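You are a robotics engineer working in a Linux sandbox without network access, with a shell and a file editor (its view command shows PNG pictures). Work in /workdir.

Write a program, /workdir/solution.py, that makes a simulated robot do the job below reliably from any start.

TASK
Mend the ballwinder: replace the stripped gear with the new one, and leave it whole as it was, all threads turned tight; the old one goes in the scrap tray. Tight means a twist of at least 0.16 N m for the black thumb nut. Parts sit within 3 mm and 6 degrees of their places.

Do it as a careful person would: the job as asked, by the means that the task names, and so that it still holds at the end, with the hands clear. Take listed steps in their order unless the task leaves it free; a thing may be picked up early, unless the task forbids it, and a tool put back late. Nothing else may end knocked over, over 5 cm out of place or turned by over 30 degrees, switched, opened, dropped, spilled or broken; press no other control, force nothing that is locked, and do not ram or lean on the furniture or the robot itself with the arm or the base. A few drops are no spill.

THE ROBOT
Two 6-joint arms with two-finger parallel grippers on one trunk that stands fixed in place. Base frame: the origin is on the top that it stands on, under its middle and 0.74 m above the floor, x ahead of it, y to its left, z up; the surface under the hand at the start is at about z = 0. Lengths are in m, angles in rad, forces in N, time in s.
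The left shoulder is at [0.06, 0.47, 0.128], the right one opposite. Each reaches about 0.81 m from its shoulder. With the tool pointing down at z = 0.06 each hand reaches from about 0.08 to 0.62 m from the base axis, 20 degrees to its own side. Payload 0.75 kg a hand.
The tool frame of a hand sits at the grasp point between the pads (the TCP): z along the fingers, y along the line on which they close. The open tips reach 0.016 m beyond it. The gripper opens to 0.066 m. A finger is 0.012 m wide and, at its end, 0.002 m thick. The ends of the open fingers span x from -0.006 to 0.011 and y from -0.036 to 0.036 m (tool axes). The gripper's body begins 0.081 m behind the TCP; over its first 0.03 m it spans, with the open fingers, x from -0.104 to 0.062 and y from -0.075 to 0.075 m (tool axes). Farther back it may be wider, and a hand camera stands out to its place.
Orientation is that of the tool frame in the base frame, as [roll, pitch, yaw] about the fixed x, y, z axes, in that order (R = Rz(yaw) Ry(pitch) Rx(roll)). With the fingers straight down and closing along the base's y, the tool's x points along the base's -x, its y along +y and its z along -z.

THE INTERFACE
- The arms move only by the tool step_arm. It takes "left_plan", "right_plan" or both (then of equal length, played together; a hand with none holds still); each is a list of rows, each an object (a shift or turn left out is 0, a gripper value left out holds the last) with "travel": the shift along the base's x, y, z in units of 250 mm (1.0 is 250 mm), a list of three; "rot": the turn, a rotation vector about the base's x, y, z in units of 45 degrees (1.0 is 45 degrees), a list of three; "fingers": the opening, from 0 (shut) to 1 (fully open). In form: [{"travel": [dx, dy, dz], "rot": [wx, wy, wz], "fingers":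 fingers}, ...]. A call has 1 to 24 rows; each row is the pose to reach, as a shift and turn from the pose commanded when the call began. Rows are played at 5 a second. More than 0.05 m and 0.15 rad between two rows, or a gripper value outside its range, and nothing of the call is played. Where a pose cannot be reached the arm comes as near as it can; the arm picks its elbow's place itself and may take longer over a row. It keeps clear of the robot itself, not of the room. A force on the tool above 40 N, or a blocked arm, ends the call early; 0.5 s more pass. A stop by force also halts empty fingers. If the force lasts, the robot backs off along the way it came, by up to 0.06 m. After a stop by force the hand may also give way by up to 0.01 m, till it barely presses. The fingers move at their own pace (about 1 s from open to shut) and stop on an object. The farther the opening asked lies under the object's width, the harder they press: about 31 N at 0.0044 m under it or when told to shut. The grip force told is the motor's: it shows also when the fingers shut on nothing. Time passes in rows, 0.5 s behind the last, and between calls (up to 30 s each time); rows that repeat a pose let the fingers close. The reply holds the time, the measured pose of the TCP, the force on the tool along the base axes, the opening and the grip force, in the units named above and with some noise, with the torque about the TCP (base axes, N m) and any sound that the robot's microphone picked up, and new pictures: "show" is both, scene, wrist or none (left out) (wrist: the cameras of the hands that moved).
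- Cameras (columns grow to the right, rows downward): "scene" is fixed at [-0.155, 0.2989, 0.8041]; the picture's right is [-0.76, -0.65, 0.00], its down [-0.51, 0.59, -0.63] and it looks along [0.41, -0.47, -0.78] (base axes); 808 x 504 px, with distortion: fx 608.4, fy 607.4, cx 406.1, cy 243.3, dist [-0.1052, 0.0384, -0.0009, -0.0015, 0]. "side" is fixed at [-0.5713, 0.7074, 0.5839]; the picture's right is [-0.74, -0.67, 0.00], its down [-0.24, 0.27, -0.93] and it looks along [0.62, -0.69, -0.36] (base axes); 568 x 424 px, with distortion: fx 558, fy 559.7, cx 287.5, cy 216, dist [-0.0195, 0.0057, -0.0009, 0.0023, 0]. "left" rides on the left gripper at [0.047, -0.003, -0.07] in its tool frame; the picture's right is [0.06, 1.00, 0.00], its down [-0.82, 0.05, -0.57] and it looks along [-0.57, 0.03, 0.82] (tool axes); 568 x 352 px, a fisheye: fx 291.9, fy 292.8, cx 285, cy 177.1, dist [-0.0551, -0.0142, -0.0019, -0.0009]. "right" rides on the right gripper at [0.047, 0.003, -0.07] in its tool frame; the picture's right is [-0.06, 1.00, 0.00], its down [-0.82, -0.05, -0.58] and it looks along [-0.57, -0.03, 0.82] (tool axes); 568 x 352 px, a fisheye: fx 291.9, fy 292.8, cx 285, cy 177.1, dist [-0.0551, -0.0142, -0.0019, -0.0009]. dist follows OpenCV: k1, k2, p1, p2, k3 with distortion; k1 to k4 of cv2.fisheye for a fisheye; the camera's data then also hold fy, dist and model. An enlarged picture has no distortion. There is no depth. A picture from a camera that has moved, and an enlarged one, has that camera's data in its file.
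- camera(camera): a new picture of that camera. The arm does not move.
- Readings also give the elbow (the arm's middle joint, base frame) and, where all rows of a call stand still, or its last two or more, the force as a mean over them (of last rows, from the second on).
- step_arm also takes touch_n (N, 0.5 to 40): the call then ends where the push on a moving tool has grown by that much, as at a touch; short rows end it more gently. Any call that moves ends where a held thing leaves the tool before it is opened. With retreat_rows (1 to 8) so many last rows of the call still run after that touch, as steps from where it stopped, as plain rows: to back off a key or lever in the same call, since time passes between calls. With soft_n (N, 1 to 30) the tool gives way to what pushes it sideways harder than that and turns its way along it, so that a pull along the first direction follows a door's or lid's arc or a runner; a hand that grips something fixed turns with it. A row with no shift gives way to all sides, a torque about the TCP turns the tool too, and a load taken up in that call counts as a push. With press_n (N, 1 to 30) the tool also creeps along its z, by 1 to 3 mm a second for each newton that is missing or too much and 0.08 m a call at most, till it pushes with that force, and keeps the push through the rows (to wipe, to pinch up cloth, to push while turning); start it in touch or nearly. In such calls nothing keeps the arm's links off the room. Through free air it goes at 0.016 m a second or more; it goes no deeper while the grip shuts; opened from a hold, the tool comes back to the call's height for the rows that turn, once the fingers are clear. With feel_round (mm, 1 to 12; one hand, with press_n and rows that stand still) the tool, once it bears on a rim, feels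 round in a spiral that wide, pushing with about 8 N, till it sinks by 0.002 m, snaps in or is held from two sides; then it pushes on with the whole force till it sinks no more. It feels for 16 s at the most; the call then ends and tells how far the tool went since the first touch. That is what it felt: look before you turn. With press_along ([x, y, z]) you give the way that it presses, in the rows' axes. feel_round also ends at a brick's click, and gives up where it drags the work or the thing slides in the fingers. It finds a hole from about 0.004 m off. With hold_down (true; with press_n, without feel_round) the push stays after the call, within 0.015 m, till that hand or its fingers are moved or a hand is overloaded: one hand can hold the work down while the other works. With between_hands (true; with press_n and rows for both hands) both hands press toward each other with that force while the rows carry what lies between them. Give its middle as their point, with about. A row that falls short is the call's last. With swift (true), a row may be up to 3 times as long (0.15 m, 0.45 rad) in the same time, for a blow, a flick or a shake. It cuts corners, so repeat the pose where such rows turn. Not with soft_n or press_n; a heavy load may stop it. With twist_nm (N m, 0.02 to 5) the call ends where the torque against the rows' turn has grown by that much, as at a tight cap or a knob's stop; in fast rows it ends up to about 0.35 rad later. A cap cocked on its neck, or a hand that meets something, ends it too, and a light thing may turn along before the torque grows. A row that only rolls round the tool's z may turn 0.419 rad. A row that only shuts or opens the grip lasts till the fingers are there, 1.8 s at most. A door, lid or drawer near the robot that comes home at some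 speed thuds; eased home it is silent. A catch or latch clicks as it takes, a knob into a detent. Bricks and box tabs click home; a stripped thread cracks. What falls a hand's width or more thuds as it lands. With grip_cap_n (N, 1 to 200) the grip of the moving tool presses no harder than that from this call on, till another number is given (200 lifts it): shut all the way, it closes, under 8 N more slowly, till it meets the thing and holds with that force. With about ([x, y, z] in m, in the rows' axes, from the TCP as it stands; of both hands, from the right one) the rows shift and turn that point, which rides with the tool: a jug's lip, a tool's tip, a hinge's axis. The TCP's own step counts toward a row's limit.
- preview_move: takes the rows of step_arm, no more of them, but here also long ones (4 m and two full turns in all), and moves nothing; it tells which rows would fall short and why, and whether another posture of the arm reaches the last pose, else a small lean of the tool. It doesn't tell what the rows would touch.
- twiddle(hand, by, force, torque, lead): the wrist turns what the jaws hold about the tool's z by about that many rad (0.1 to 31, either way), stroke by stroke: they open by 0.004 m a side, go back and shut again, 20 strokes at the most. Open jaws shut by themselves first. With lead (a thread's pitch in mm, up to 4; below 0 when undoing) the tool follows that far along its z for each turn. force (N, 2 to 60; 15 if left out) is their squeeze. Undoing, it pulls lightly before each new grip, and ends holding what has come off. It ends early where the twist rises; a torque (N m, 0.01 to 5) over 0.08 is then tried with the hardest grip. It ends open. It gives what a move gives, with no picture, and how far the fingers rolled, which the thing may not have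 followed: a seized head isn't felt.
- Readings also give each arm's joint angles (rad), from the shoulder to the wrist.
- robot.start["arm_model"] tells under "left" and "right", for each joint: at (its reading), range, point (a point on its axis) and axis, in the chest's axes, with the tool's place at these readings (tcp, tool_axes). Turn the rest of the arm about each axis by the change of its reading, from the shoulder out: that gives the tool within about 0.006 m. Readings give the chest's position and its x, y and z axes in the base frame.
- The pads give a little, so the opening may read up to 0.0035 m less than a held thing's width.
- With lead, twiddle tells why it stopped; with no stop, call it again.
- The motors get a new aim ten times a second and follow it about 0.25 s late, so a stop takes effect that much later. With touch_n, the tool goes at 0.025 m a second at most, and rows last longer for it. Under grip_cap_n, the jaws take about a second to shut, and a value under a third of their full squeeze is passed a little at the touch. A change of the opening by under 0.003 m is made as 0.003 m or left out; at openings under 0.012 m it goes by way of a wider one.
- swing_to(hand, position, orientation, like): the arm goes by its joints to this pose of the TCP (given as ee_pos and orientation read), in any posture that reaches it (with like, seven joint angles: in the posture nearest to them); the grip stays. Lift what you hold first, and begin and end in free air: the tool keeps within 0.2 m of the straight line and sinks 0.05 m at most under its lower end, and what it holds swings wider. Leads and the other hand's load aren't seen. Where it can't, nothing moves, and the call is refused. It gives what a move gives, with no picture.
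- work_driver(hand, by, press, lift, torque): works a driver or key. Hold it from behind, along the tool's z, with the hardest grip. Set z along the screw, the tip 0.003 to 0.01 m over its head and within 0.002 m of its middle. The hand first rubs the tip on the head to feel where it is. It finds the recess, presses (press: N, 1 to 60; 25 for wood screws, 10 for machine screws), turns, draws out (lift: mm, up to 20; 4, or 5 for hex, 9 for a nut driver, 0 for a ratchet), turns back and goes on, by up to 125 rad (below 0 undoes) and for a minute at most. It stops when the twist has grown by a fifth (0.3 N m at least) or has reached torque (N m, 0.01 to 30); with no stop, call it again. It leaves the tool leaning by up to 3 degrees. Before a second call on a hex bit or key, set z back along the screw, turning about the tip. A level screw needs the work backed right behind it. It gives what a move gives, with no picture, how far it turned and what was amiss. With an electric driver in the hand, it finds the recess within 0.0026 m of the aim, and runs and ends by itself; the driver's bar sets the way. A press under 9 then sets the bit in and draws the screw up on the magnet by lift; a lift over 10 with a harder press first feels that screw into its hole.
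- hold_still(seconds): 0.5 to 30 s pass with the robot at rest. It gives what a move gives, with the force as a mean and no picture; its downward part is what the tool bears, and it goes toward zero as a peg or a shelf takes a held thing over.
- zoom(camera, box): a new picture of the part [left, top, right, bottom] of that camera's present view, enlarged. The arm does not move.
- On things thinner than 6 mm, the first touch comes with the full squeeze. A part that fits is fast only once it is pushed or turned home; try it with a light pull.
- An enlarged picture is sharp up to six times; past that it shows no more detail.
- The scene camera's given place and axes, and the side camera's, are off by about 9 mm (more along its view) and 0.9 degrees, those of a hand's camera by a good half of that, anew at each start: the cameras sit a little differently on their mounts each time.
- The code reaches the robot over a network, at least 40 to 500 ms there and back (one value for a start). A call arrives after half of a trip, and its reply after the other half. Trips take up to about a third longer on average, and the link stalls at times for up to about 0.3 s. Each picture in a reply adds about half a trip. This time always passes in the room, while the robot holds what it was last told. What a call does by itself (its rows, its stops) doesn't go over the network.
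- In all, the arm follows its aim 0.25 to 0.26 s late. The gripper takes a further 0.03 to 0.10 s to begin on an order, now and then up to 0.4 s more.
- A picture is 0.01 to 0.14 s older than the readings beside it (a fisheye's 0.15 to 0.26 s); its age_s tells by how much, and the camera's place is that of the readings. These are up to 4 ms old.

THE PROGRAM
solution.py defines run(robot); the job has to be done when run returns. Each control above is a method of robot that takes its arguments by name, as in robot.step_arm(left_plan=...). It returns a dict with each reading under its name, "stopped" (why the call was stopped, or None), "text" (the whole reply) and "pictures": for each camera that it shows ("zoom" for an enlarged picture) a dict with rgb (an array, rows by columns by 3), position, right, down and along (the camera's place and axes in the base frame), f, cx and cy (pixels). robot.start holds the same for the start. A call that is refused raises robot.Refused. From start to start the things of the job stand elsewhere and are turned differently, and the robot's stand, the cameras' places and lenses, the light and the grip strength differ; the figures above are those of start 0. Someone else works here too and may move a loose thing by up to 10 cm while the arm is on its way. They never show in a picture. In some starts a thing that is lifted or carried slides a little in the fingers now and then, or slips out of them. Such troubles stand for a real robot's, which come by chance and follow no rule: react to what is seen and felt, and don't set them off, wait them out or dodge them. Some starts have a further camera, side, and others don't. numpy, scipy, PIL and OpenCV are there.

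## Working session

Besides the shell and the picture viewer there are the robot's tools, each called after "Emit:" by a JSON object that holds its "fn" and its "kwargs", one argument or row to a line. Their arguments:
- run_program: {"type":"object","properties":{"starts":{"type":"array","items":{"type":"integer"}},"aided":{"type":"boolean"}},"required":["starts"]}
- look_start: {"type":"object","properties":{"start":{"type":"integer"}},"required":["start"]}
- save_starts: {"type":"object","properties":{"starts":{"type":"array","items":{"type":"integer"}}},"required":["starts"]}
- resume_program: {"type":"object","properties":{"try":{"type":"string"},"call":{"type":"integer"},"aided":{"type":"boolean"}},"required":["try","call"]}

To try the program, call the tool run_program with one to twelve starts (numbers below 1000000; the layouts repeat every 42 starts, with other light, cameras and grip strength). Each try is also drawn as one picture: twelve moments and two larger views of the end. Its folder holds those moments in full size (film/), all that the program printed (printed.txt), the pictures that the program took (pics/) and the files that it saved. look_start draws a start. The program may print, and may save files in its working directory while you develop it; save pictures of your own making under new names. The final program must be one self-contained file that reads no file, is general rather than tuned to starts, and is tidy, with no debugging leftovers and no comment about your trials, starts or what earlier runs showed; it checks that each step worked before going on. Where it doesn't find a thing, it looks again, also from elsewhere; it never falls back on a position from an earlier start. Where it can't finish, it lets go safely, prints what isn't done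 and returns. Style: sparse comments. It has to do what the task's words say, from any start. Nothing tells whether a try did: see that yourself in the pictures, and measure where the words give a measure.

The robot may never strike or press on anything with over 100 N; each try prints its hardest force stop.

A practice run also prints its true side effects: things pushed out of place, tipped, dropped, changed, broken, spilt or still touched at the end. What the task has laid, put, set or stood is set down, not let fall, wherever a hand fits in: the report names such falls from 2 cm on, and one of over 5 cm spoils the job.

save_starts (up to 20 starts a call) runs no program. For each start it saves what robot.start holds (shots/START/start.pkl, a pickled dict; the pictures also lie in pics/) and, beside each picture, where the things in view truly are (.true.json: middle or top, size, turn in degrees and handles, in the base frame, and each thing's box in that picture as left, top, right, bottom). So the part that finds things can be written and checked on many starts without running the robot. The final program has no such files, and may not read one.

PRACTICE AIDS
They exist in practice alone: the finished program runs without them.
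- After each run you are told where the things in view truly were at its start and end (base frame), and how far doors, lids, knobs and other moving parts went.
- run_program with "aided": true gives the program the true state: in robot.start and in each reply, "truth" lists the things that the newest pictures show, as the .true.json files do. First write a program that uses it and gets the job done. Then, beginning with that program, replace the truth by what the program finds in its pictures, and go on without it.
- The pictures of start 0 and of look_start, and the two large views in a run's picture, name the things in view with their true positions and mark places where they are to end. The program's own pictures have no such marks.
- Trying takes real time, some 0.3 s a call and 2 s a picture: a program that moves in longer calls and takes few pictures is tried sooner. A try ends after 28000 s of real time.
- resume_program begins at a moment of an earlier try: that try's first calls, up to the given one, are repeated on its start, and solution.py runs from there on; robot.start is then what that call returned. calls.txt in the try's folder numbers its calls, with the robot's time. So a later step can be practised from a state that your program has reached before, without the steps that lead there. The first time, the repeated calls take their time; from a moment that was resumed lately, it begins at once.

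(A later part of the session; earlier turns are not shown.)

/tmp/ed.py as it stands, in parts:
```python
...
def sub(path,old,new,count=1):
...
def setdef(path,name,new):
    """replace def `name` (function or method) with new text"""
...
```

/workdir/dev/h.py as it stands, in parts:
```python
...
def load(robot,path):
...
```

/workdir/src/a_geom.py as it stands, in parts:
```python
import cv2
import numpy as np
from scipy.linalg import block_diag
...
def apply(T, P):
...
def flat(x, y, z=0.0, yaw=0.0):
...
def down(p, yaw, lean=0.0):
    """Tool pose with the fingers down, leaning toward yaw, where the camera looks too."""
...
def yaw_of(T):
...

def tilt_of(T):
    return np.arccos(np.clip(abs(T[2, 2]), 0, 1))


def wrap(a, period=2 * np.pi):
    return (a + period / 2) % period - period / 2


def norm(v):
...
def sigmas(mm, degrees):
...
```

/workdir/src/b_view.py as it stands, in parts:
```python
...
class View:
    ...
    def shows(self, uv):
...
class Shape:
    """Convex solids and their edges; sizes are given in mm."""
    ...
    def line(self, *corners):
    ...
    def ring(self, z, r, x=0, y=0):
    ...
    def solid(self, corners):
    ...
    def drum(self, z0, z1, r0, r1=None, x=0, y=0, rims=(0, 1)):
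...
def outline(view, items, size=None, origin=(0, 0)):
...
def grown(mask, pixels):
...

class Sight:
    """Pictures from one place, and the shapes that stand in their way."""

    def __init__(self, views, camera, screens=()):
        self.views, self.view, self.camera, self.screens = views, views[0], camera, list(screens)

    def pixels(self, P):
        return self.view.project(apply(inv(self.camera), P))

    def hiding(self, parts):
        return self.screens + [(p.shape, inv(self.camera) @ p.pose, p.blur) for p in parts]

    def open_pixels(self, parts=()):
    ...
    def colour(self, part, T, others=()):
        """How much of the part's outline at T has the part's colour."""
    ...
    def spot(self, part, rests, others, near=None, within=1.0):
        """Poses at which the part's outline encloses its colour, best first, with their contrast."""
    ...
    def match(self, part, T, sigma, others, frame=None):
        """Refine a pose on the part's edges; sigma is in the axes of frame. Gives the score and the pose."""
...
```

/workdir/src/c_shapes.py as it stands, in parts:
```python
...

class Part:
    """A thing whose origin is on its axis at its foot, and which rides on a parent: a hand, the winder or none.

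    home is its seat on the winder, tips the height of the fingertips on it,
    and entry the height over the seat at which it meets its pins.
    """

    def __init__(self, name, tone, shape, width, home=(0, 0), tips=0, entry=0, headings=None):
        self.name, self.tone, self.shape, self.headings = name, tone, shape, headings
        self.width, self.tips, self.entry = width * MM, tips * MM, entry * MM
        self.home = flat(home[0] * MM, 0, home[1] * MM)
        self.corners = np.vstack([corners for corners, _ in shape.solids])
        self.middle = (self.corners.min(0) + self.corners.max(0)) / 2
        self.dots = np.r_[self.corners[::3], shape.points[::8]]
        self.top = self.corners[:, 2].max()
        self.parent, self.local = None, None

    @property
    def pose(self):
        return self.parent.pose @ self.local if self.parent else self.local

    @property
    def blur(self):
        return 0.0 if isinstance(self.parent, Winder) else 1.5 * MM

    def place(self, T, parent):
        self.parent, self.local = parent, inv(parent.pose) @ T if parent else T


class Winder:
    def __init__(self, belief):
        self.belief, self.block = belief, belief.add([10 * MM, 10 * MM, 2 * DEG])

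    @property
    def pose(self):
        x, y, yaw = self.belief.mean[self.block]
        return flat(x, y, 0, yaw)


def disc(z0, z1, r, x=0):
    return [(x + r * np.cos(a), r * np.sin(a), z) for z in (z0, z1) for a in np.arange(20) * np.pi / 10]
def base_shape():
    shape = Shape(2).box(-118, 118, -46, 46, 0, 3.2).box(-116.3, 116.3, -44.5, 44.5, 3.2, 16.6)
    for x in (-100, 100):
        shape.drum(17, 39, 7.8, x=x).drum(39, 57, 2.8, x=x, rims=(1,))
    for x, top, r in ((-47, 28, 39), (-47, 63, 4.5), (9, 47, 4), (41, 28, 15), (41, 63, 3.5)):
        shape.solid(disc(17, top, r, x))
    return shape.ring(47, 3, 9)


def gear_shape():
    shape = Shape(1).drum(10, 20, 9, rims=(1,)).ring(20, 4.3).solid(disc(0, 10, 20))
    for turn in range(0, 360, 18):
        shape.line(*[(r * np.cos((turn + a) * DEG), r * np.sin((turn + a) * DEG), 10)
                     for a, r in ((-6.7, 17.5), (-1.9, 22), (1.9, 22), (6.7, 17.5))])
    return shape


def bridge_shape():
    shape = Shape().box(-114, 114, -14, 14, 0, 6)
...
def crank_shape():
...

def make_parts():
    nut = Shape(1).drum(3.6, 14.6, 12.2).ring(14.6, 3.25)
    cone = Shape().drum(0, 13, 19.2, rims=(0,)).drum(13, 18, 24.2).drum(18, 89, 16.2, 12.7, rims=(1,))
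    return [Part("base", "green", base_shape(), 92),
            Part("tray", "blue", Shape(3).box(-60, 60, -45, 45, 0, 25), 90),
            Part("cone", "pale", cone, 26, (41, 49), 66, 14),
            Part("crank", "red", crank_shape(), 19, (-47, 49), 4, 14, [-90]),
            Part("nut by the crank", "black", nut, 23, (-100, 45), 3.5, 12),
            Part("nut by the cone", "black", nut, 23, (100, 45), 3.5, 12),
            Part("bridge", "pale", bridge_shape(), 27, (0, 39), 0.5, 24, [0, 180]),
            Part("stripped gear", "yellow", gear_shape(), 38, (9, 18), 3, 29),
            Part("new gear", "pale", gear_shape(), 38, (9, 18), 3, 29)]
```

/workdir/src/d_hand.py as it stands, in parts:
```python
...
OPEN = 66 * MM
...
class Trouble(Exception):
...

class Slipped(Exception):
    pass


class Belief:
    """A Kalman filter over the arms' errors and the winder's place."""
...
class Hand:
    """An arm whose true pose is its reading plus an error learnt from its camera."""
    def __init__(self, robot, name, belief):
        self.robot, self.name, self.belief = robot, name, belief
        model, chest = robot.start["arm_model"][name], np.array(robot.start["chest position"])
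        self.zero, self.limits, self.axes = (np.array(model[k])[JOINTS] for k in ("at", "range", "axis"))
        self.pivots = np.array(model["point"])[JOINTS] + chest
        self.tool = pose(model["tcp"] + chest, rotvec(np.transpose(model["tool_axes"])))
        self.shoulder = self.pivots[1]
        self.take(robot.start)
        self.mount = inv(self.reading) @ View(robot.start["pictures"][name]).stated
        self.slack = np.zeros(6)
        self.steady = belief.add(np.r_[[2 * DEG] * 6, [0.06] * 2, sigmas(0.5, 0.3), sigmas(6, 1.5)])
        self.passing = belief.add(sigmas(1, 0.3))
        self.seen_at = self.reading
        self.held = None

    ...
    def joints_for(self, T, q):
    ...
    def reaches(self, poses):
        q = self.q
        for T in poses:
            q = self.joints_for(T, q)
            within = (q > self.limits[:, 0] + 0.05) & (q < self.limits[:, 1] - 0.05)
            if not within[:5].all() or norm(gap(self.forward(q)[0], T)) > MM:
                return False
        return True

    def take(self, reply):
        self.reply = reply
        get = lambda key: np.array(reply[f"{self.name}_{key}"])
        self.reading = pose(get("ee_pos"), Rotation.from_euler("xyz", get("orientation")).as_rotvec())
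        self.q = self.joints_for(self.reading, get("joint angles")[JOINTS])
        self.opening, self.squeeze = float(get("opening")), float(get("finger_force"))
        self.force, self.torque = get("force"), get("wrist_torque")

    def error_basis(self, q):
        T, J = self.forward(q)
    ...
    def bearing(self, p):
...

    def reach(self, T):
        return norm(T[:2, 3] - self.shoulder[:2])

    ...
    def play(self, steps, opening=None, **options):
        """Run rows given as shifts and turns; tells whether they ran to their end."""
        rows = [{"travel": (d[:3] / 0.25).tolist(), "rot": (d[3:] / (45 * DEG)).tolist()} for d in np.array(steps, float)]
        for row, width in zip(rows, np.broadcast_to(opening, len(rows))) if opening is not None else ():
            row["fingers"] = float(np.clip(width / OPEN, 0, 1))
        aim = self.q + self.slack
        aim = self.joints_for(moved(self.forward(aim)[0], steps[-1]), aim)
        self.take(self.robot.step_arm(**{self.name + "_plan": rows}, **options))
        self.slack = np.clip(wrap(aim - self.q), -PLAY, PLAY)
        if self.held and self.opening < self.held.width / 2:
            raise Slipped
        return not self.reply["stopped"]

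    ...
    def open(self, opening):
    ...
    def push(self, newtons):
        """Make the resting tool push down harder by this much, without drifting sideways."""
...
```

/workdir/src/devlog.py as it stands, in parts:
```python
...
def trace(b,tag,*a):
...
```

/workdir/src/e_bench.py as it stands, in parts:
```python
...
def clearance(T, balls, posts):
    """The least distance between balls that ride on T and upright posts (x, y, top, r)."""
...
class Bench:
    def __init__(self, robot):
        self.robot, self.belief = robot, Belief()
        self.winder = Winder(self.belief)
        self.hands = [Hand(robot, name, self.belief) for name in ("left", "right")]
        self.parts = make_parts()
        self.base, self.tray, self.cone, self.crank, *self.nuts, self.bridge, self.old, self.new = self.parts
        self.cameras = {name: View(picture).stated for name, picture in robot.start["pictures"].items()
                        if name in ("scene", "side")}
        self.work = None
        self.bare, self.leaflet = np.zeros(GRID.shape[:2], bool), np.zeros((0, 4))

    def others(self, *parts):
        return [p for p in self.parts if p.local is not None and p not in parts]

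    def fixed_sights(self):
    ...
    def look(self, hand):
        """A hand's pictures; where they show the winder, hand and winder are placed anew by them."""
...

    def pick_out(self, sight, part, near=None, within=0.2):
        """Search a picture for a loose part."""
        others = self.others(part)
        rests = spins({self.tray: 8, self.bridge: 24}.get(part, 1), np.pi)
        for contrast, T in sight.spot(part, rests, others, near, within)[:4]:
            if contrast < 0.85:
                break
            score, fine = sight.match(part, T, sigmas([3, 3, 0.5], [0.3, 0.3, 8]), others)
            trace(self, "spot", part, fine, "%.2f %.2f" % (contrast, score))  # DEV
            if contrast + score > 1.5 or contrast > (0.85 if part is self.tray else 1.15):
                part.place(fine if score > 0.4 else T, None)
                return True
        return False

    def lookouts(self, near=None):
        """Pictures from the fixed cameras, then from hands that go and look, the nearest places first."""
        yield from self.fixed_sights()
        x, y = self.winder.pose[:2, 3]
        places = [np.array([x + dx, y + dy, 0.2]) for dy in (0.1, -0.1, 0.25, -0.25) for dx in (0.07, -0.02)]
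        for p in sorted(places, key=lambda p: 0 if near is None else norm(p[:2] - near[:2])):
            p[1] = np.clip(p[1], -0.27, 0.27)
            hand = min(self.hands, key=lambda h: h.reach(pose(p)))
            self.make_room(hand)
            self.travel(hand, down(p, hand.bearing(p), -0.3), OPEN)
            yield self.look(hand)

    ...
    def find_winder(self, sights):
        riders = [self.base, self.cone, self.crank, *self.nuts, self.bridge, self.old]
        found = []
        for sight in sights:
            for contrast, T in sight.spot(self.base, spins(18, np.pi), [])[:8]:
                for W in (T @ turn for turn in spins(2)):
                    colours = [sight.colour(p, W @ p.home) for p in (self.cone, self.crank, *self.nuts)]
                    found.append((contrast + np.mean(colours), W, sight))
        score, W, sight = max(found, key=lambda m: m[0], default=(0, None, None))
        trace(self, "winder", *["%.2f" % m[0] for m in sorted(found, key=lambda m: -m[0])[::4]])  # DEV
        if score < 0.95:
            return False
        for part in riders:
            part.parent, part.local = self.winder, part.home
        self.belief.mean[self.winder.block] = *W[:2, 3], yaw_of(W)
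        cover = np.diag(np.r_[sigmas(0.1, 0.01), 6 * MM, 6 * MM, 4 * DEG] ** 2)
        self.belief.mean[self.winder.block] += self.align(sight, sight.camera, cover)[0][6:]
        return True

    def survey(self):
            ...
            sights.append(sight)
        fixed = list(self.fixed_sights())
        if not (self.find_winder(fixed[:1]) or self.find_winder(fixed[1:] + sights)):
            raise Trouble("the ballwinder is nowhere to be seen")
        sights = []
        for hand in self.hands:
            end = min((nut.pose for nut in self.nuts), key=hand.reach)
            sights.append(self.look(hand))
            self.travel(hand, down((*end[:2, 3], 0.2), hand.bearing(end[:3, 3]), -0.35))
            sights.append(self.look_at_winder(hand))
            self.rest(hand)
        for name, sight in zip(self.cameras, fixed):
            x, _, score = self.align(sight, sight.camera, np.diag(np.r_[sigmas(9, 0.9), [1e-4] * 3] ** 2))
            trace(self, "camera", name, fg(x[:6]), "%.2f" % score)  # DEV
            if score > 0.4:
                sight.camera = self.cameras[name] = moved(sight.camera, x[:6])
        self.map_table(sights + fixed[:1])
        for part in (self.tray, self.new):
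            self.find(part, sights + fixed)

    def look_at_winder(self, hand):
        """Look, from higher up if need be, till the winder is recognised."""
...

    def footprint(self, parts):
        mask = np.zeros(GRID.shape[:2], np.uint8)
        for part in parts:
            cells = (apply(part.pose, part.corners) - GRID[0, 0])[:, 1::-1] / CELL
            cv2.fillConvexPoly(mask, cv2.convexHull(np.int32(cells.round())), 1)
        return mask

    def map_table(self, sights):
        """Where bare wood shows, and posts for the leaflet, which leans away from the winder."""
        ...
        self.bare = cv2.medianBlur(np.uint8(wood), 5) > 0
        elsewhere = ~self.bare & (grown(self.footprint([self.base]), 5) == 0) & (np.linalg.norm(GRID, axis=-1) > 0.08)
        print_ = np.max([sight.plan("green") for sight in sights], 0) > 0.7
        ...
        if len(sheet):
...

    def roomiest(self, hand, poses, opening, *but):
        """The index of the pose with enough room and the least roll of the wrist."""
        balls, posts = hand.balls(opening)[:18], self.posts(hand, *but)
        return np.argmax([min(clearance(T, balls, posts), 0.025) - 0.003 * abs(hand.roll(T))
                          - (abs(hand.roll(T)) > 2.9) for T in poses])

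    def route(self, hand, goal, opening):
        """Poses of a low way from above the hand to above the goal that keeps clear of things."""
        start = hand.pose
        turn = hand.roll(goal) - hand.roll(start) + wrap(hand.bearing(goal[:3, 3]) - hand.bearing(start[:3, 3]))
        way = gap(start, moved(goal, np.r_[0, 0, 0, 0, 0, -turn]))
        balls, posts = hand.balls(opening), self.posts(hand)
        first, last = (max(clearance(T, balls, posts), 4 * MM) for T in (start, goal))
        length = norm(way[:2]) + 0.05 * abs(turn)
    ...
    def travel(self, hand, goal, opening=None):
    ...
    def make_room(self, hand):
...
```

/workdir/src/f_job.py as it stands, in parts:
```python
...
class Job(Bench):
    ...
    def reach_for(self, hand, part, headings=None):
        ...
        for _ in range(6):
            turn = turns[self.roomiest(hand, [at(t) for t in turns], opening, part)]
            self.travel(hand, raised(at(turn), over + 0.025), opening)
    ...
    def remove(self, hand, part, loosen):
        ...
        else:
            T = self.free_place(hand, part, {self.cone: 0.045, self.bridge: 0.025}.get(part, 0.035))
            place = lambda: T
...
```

```bash
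cd /workdir && cp -r src dev/src_028 && cd dev && python - <<'EOF'
from ed import *
s=open(C).read()
i=s.index('class Part:');j=s.index('class Winder:')
s=s[:i]+'''class Part:
    """A thing whose origin is on its axis at its foot, and which rides on a parent: a hand, the winder or none.

    In mm: home is its seat on the winder (along, up), tips the height of the fingertips on it, entry the height
    over the seat at which it meets its pins, and handle where it is held when it has fallen over.
    tilts are the ways it can lie on the table, in degrees about x and y, the upright one first.
    """

    def __init__(self, name, tone, shape, width=0, home=(0, 0), tips=0, entry=0, handle=(0, 0, 0),
                 tilts=((0, 0),), headings=None):
        self.name, self.tone, self.shape, self.tilts, self.headings = name, tone, shape, tilts, headings
        self.width, self.tips, self.entry, self.handle = width * MM, tips * MM, entry * MM, np.array(handle) * MM
        self.home = flat(home[0] * MM, 0, home[1] * MM)
        self.corners = np.vstack([corners for corners, _ in shape.solids])
        self.middle = (self.corners.min(0) + self.corners.max(0)) / 2
        self.dots = np.r_[self.corners[::3], shape.points[::8]]
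        self.parent, self.local = None, None
        self.lost = self.fast = False

    @property
    def pose(self):
        return self.parent.pose @ self.local if self.parent else self.local

    @property
    def centre(self):
        return apply(self.pose, self.middle)

    @property
    def top(self):
        return apply(self.pose, self.corners)[:, 2].max()

    def place(self, T, parent):
        self.parent, self.local = parent, inv(parent.pose) @ T if parent else T

    def lying(self, T):
        """The pose turned like T in which the part rests on the table at the origin."""
        return pose(-np.r_[apply(T, self.middle)[:2], apply(T, self.corners)[:, 2].min()]) @ T

    def rests(self, tilt):
        T = self.lying(pose(w=np.r_[tilt, 0] * DEG))
        count = 48 if np.ptp(self.corners[:, 0]) > 0.2 else 24
        return [turn @ T for turn in spins(count if self.headings or tilt[0] % 180 else 1)]


'''+s[j:]
i=s.index('def make_parts():')
s=s[:i]+'''def make_parts():
    cone = Shape().drum(0, 13, 19.2, rims=(0,)).drum(13, 18, 24.2).drum(18, 89, 16.2, 12.7, rims=(1,))
    nut = dict(shape=Shape(1).drum(0, 3.6, 7, rims=(0,)).drum(3.6, 14.6, 12.2).ring(0, 3.25).ring(14.6, 3.25),
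               width=23, tips=3.5, entry=12, handle=(0, 0, 9), tilts=[(0, 0), (90, 0), (180, 0)])
    gear = dict(shape=gear_shape(), width=38, home=(9, 18), tips=3, entry=29, handle=(0, 0, 5),
                tilts=[(0, 0), (90, 0), (138, 0), (180, 0)])
    return [Part("base", "green", base_shape(), 92, headings=[0]),
            Part("gear train", "black", train_shape()),
            Part("tray", "blue", Shape(3).box(-60, 60, -45, 45, 0, 25), 90, headings=[0]),
            Part("cone", "pale", cone, 26, (41, 49), 66, 14, (0, 0, 52), [(0, 0), (100, 0)]),
            Part("crank", "red", crank_shape(), 19, (-47, 49), 4, 14, (0, -44, 36),
                 [(22, 0), (0, 90), (0, -90), (-145, 0)], [-90]),
            Part("nut by the crank", "black", home=(-100, 45), **nut),
            Part("nut by the cone", "black", home=(100, 45), **nut),
            Part("bridge", "pale", bridge_shape(), 27, (0, 39), 0.5, 24, headings=[0, 180]),
            Part("stripped gear", "yellow", **gear),
            Part("new gear", "pale", **gear)]
'''
open(C,'w').write(s)
sub(C,'''    for x, top, r in ((-47, 28, 39), (-47, 63, 4.5), (9, 47, 4), (41, 28, 15), (41, 63, 3.5)):
        shape.solid(disc(17, top, r, x))
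    return shape.ring(47, 3, 9)''','''    return shape.solid(disc(17, 47, 4, 9)).ring(47, 3, 9)


def train_shape():
    shape = Shape()
    for x, top, r in ((-47, 28, 38), (-47, 63, 4.5), (41, 28, 14), (41, 63, 3.5)):
        shape.solid(disc(17, top, r, x))
    return shape''')
setdef(C,'gear_shape','''
def gear_shape():
    shape = Shape(1).drum(10, 20, 9, rims=(1,)).ring(0, 4.3).ring(20, 4.3).solid(disc(0, 10, 21))
    for turn in range(0, 360, 18):
        for z in (0, 10):
            shape.line(*[(r * np.cos((turn + a) * DEG), r * np.sin((turn + a) * DEG), z)
                         for a, r in ((-6.7, 17.5), (-1.9, 22), (1.9, 22), (6.7, 17.5))])
    return shape
''')
setdef(A,'tilt_of','''
def tilt_of(T):
    return np.arccos(np.clip(T[2, 2], -1, 1))


def spins(count):
    return [flat(0, 0, 0, 2 * np.pi * i / count) for i in range(count)]
''')
setdef(E,'spins','')
sub(B,"inv(self.camera) @ p.pose, p.blur)","inv(self.camera) @ p.pose, 0.0)")
setdef(B,'colour','''
    def share(self, tone, part, T, others=()):
        """How much of the part's outline at T has this tone."""
        inside = outline(self.view, [(part.shape, inv(self.camera) @ T)])
        inside = inside * self.open_pixels([p for p in others if p.pose[2, 3] > T[2, 3] + 3 * MM])
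        return (inside * self.view.map(tone)).sum() / (inside.sum() + 30)
''')

# hand
sub(D,'''class Slipped(Exception):
    pass


''','')
sub(D,'''            raise Slipped
''','''            part, self.held = self.held, None
            part.place(part.pose, None)
            raise Trouble(f"the {part.name} slipped out of the fingers")
''')
sub(D,'''        self.take(robot.start)
''','''        self.snapped = False
        self.take(robot.start)
''')
sub(D,'''        self.force, self.torque = get("force"), get("wrist_torque")
''','''        self.force, self.torque = get("force"), get("wrist_torque")
        self.snapped |= "snap" in str(reply.get("heard"))
''')
setdef(D,'press','''
    def press(self, newtons, till_snap=False):
        for _ in range(14 if till_snap else 8):
            if abs(newtons - self.force[2]) < 3 or (till_snap and self.snapped):
                break
            self.push(np.clip((newtons - self.force[2]) / 2, -12, 5))
''')

# bench
sub(E,"self.base, self.tray, self.cone,","self.base, self.train, self.tray, self.cone,")
sub(E,"if p.local is not None and p not in parts]","if p.local is not None and not p.lost and p not in parts]")
setdef(E,'locate','''
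    def locate(self, sight, part, sigma, least=0.42):
        others = self.others(part, self.tray)
        score, T = sight.match(part, part.pose, sigma, others, part.parent.pose if part.parent in self.hands else None)
        found = score > least and sight.share(part.tone, part, T, others) > 0.3
        trace(self, "locate", part, T, "%.2f %.2f" % (score, sight.share(part.tone, part, T, others)), found)  # DEV
        if found:
            part.place(T, part.parent)
        return found
''')
setdef(E,'pick_out','''
    def guesses(self, sight, part, tilts, near=None, within=0.25):
        """The poses that a loose part may have by this picture, best first: (edge score, contrast, pose)."""
        found = []
        for tilt in tilts:
            spots = sight.spot(part, part.rests(tilt), self.others(part, self.base, self.tray), near, within)
            for contrast, T in spots[:3]:
                if contrast > 0.6:
                    frame = pose(apply(T, part.middle))
                    ray = (sight.camera - frame)[:3, 3]
                    perched = self.footprint([self.base], 0.03)[cell_of(frame[:3, 3])]
                    cover = np.diag(sigmas([3, 3, 1], [10, 10, 8] if perched or part is self.crank else [2, 2, 8]) ** 2)
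                    cover[:3, :3] += np.outer(ray, ray) * (0.015 * perched / ray[2]) ** 2
                    lift = pose(ray * 0.012 * perched / ray[2])
                    score, fine = sight.match(part, lift @ T, cover, self.others(part, self.tray), lift @ frame)
                    found.append((score, contrast, fine if score > 0.4 else T))
        return sorted(found, key=lambda m: -m[0] - m[1] / 2)

    def pick_out(self, sight, part):
        """Search a picture for a part that stands on the table."""
        for score, contrast, T in self.guesses(sight, part, part.tilts[:1]):
            trace(self, "spot", part, T, "%.2f %.2f" % (contrast, score))  # DEV
            if contrast > 0.85 and (part is self.tray or contrast > 1.15 or contrast + score > 1.55):
                part.place(T, None)
                return True
        return False

    def hover(self, p, height, hand=None):
        """Bring a hand's camera to look at a point, with the fingers at least this high over it."""
        hand = hand or min(self.hands, key=lambda h: h.reach(pose(p)))
        self.make_room(hand)
        for rise in height + np.array([0, 0.03, 0.06, 0.1]):
            poses = [down(p + (0, 0, rise), hand.bearing(p) + roll) @ pose((rise / 2, 0, 0))
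                     for roll in np.arange(-2.5, 2.6, 0.5)]
            index, room = self.roomiest(hand, poses, OPEN)
            if room > 0.012:
                break
        self.travel(hand, poses[index], OPEN)
        return hand
''')
setdef(E,'lookouts','''
    def lookouts(self, near):
        """Pictures from the fixed cameras, then from hands that go and look, the nearest places first."""
        self.make_room()
        yield from self.fixed_sights()
        y = self.winder.pose[1, 3]
        places = [np.array([x, np.clip(y + dy, -0.22, 0.22), 0]) for dy in (0, 0.14, -0.14, 0.3, -0.3) for x in (0.08, 0.24)]
        for p in sorted(places, key=lambda p: norm(p - near)):
            yield self.look(self.hover(p, 0.17))
''')
setdef(E,'find','''
    def inspect(self, part, p):
        """Go and see whether and how the part lies near p."""
        part.lost = True
        for height, within, least in ((0.125, 0.16, 0.35), (0.06, 0.05, 0.5)):
            sight = self.look(self.hover(p, height))
            found = self.guesses(sight, part, part.tilts, p, within)
            for score, contrast, T in found[:3]:  # DEV
                trace(self, "spot", part, T, "tilt %.0f %.2f %.2f" % (tilt_of(T) / DEG, contrast, score))  # DEV
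            part.lost = not found or found[0][0] < least
            if part.lost:
                return False
            part.place(found[0][2], None)
            p = part.centre
        if norm(gap(self.winder.pose @ part.home, part.pose)[:2]) < 3 * MM and tilt_of(part.pose) < 8 * DEG:
            part.place(part.pose, self.winder)
        return True

    def find(self, part):
        near = part.centre * (1, 1, 0)
        if part is self.tray:
            part.lost = not any(self.pick_out(sight, part) for sight in self.lookouts(near))
        elif not self.inspect(part, near):
            for sight in self.lookouts(near):
                found = self.guesses(sight, part, part.tilts, near, 0.4)
                if found and self.inspect(part, apply(found[0][2], part.middle)):
                    break
        if part.lost:
            raise Trouble(f"the {part.name} is nowhere to be seen")

    def miss(self, sight, parts):
        """Mark as lost those of the loose parts in whose place bare wood shows."""
        gone = [p for p in parts if p in self.others() and not p.parent and sight.share("wood", p, p.pose) > 0.55]
        for part in gone:
            trace(self, "GONE", part.name)  # DEV
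            part.lost = True
        return gone
''')
sub(E,"riders = [self.base, self.cone,","riders = [self.base, self.train, self.cone,")
sub(E,"spins(18, np.pi)","spins(36)[:18]")
sub(E,"sight.colour(p, W @ p.home)","sight.share(p.tone, p, W @ p.home)")
sub(E,'''            part.parent, part.local = self.winder, part.home
''','''            part.parent, part.local, part.fast = self.winder, part.home, True
''')
sub(E,'''            self.travel(hand, down((*end[:2, 3], 0.2), hand.bearing(end[:3, 3]), -0.35))
            sights.append(self.look_at_winder(hand))''','''            sights.append(self.look_at_winder(self.hover(end[:3, 3], 0.14, hand)))''')
sub(E,'''            self.find(part, sights + fixed)
''','''            if not any(self.pick_out(sight, part) for sight in chain(sights, fixed, self.lookouts(self.cone.centre))):
                raise Trouble(f"the {part.name} is nowhere to be seen")
''')
sub(A,"import cv2\n","from itertools import chain\n\nimport cv2\n")
setdef(E,'footprint','''
    def footprint(self, parts, margin):
        mask = np.zeros(GRID.shape[:2], np.uint8)
        for part in parts:
            cells = np.transpose(cell_of(apply(part.pose, part.corners))[::-1])
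            cv2.fillConvexPoly(mask, cv2.convexHull(np.int32(cells)), 1)
        return grown(mask, round(margin / CELL)) > 0
''')
sub(B,'''

class Sight:''','''

def cell_of(P):
    return tuple(np.clip(np.rint((P - GRID[0, 0])[..., k] / CELL), 0, GRID.shape[k] - 1).astype(int) for k in (0, 1))


class Sight:''')
sub(E,"(grown(self.footprint([self.base]), 5) == 0)","~self.footprint([self.base], 0.02)")
setdef(E,'free_place','''
    def free_place(self, hand, part, rests, *grips):
        """Where on bare table the held part can lie in one of these ways, with room for the hand now and in the grips."""
        free = self.bare & ~self.footprint(self.others(part), CELL) & (np.linalg.norm(GRID, axis=-1) > 0.075)
        room = cv2.distanceTransform(np.uint8(free), cv2.DIST_L2, 5) * CELL
        margin = {self.cone: 0.05, self.bridge: 0.025}.get(part, 0.035)
        home = apply(self.winder.pose, part.home[:3, 3] * (1, 1, 0))
        cells = GRID[::2, ::2].reshape(-1, 3)
        reach = np.linalg.norm(cells[:, :2] - hand.shoulder[:2], axis=1)
        cells = cells[(cells[:, 0] > -0.01) & (cells[:, 0] < home[0] + 0.12) & (reach > 0.19) & (reach < 0.5)]
        merit = np.array([np.minimum(room[cell_of(cells[:, None] + apply(T, part.dots))].min(1), margin) for T in rests])
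        merit -= 0.04 * np.linalg.norm(cells - home, axis=1)
        balls, posts = hand.balls(part.width + 0.02)[:18], self.posts(hand)
        best, most = None, -np.inf
        for _ in range(600):
            i, j = np.unravel_index(merit.argmax(), merit.shape)
            if merit[i, j] <= max(most, 0):
                break
            T = pose(cells[j]) @ rests[i]
            tools = [T @ grip for grip in (inv(part.local), *grips)]
            total = merit[i, j] - max(3 * max(0.015 - clearance(U, balls, posts), 0) + hand.strain(U) for U in tools)
            if total > most and all(hand.reaches([U]) for U in tools):
                best, most = T, total
            merit[i, np.linalg.norm(cells - cells[j], axis=1) < 0.03] = 0
        if most < -0.02:
            raise Trouble(f"there is no room to put the {part.name} down")
        trace(self, "place", part.name, f(best[:2, 3] / MM), "%.0f %.0f" % (yaw_of(best) / DEG, most / MM))  # DEV
        return best
''')
setdef(E,'roomiest','''
    def roomiest(self, hand, poses, opening, *but):
        """The index of the pose within reach that has enough room and strains the wrist least, and its room."""
        balls, posts = hand.balls(opening)[:18], self.posts(hand, *but)
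        rooms = [min(clearance(T, balls, posts), 0.025) for T in poses]
        for index in np.argsort([hand.strain(T) - room for T, room in zip(poses, rooms)]):
            if hand.reaches([poses[index]]):
                return index, rooms[index]
        raise Trouble(f"the {hand.name} arm can't reach there")
''')
sub(D,'''    def reach(self, T):''','''    def strain(self, T):
        return 0.003 * abs(self.roll(T)) + (abs(self.roll(T)) > 2.9)

    def reach(self, T):''')
sub(D,'''            q = self.joints_for(T, q)
            within''','''            q = self.joints_for(T, np.r_[q[:5], self.roll(T) * ROLL_SIGN])
            within''')
sub(E,'''        balls, posts = hand.balls(opening), self.posts(hand)
        first, last''','''        balls, posts = hand.balls(opening), np.r_[self.posts(hand), [(0, 0, 0.012, 1)]]
        if not hand.held and self.cone.local is not None and not self.cone.parent:
            posts = np.r_[posts, [(*self.cone.centre[:2], 0.09, 0.13)]]  # someone may move it meanwhile
        first, last''')
EOF
python - <<'E'
import sys; sys.path.insert(0,'/workdir/src')
from d_hand import *
import pickle
class R: start=pickle.load(open('/workdir/shots/22/start.pkl','rb'))
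for n in('left','right'):
    h=Hand(R,n,Belief());print(h.q,h.roll(h.pose))
E
```

```text
[1.10467693e+00 5.90897728e-01 7.47210026e-01 7.78206872e-04
 1.81917624e+00 1.09737516e+00] 1.0980717459920246
[ 3.31085465e-01 -1.21782129e-01  1.57830655e+00  7.04109019e-04
  1.69837898e+00  3.26820849e-01] -0.3277575966036954
```

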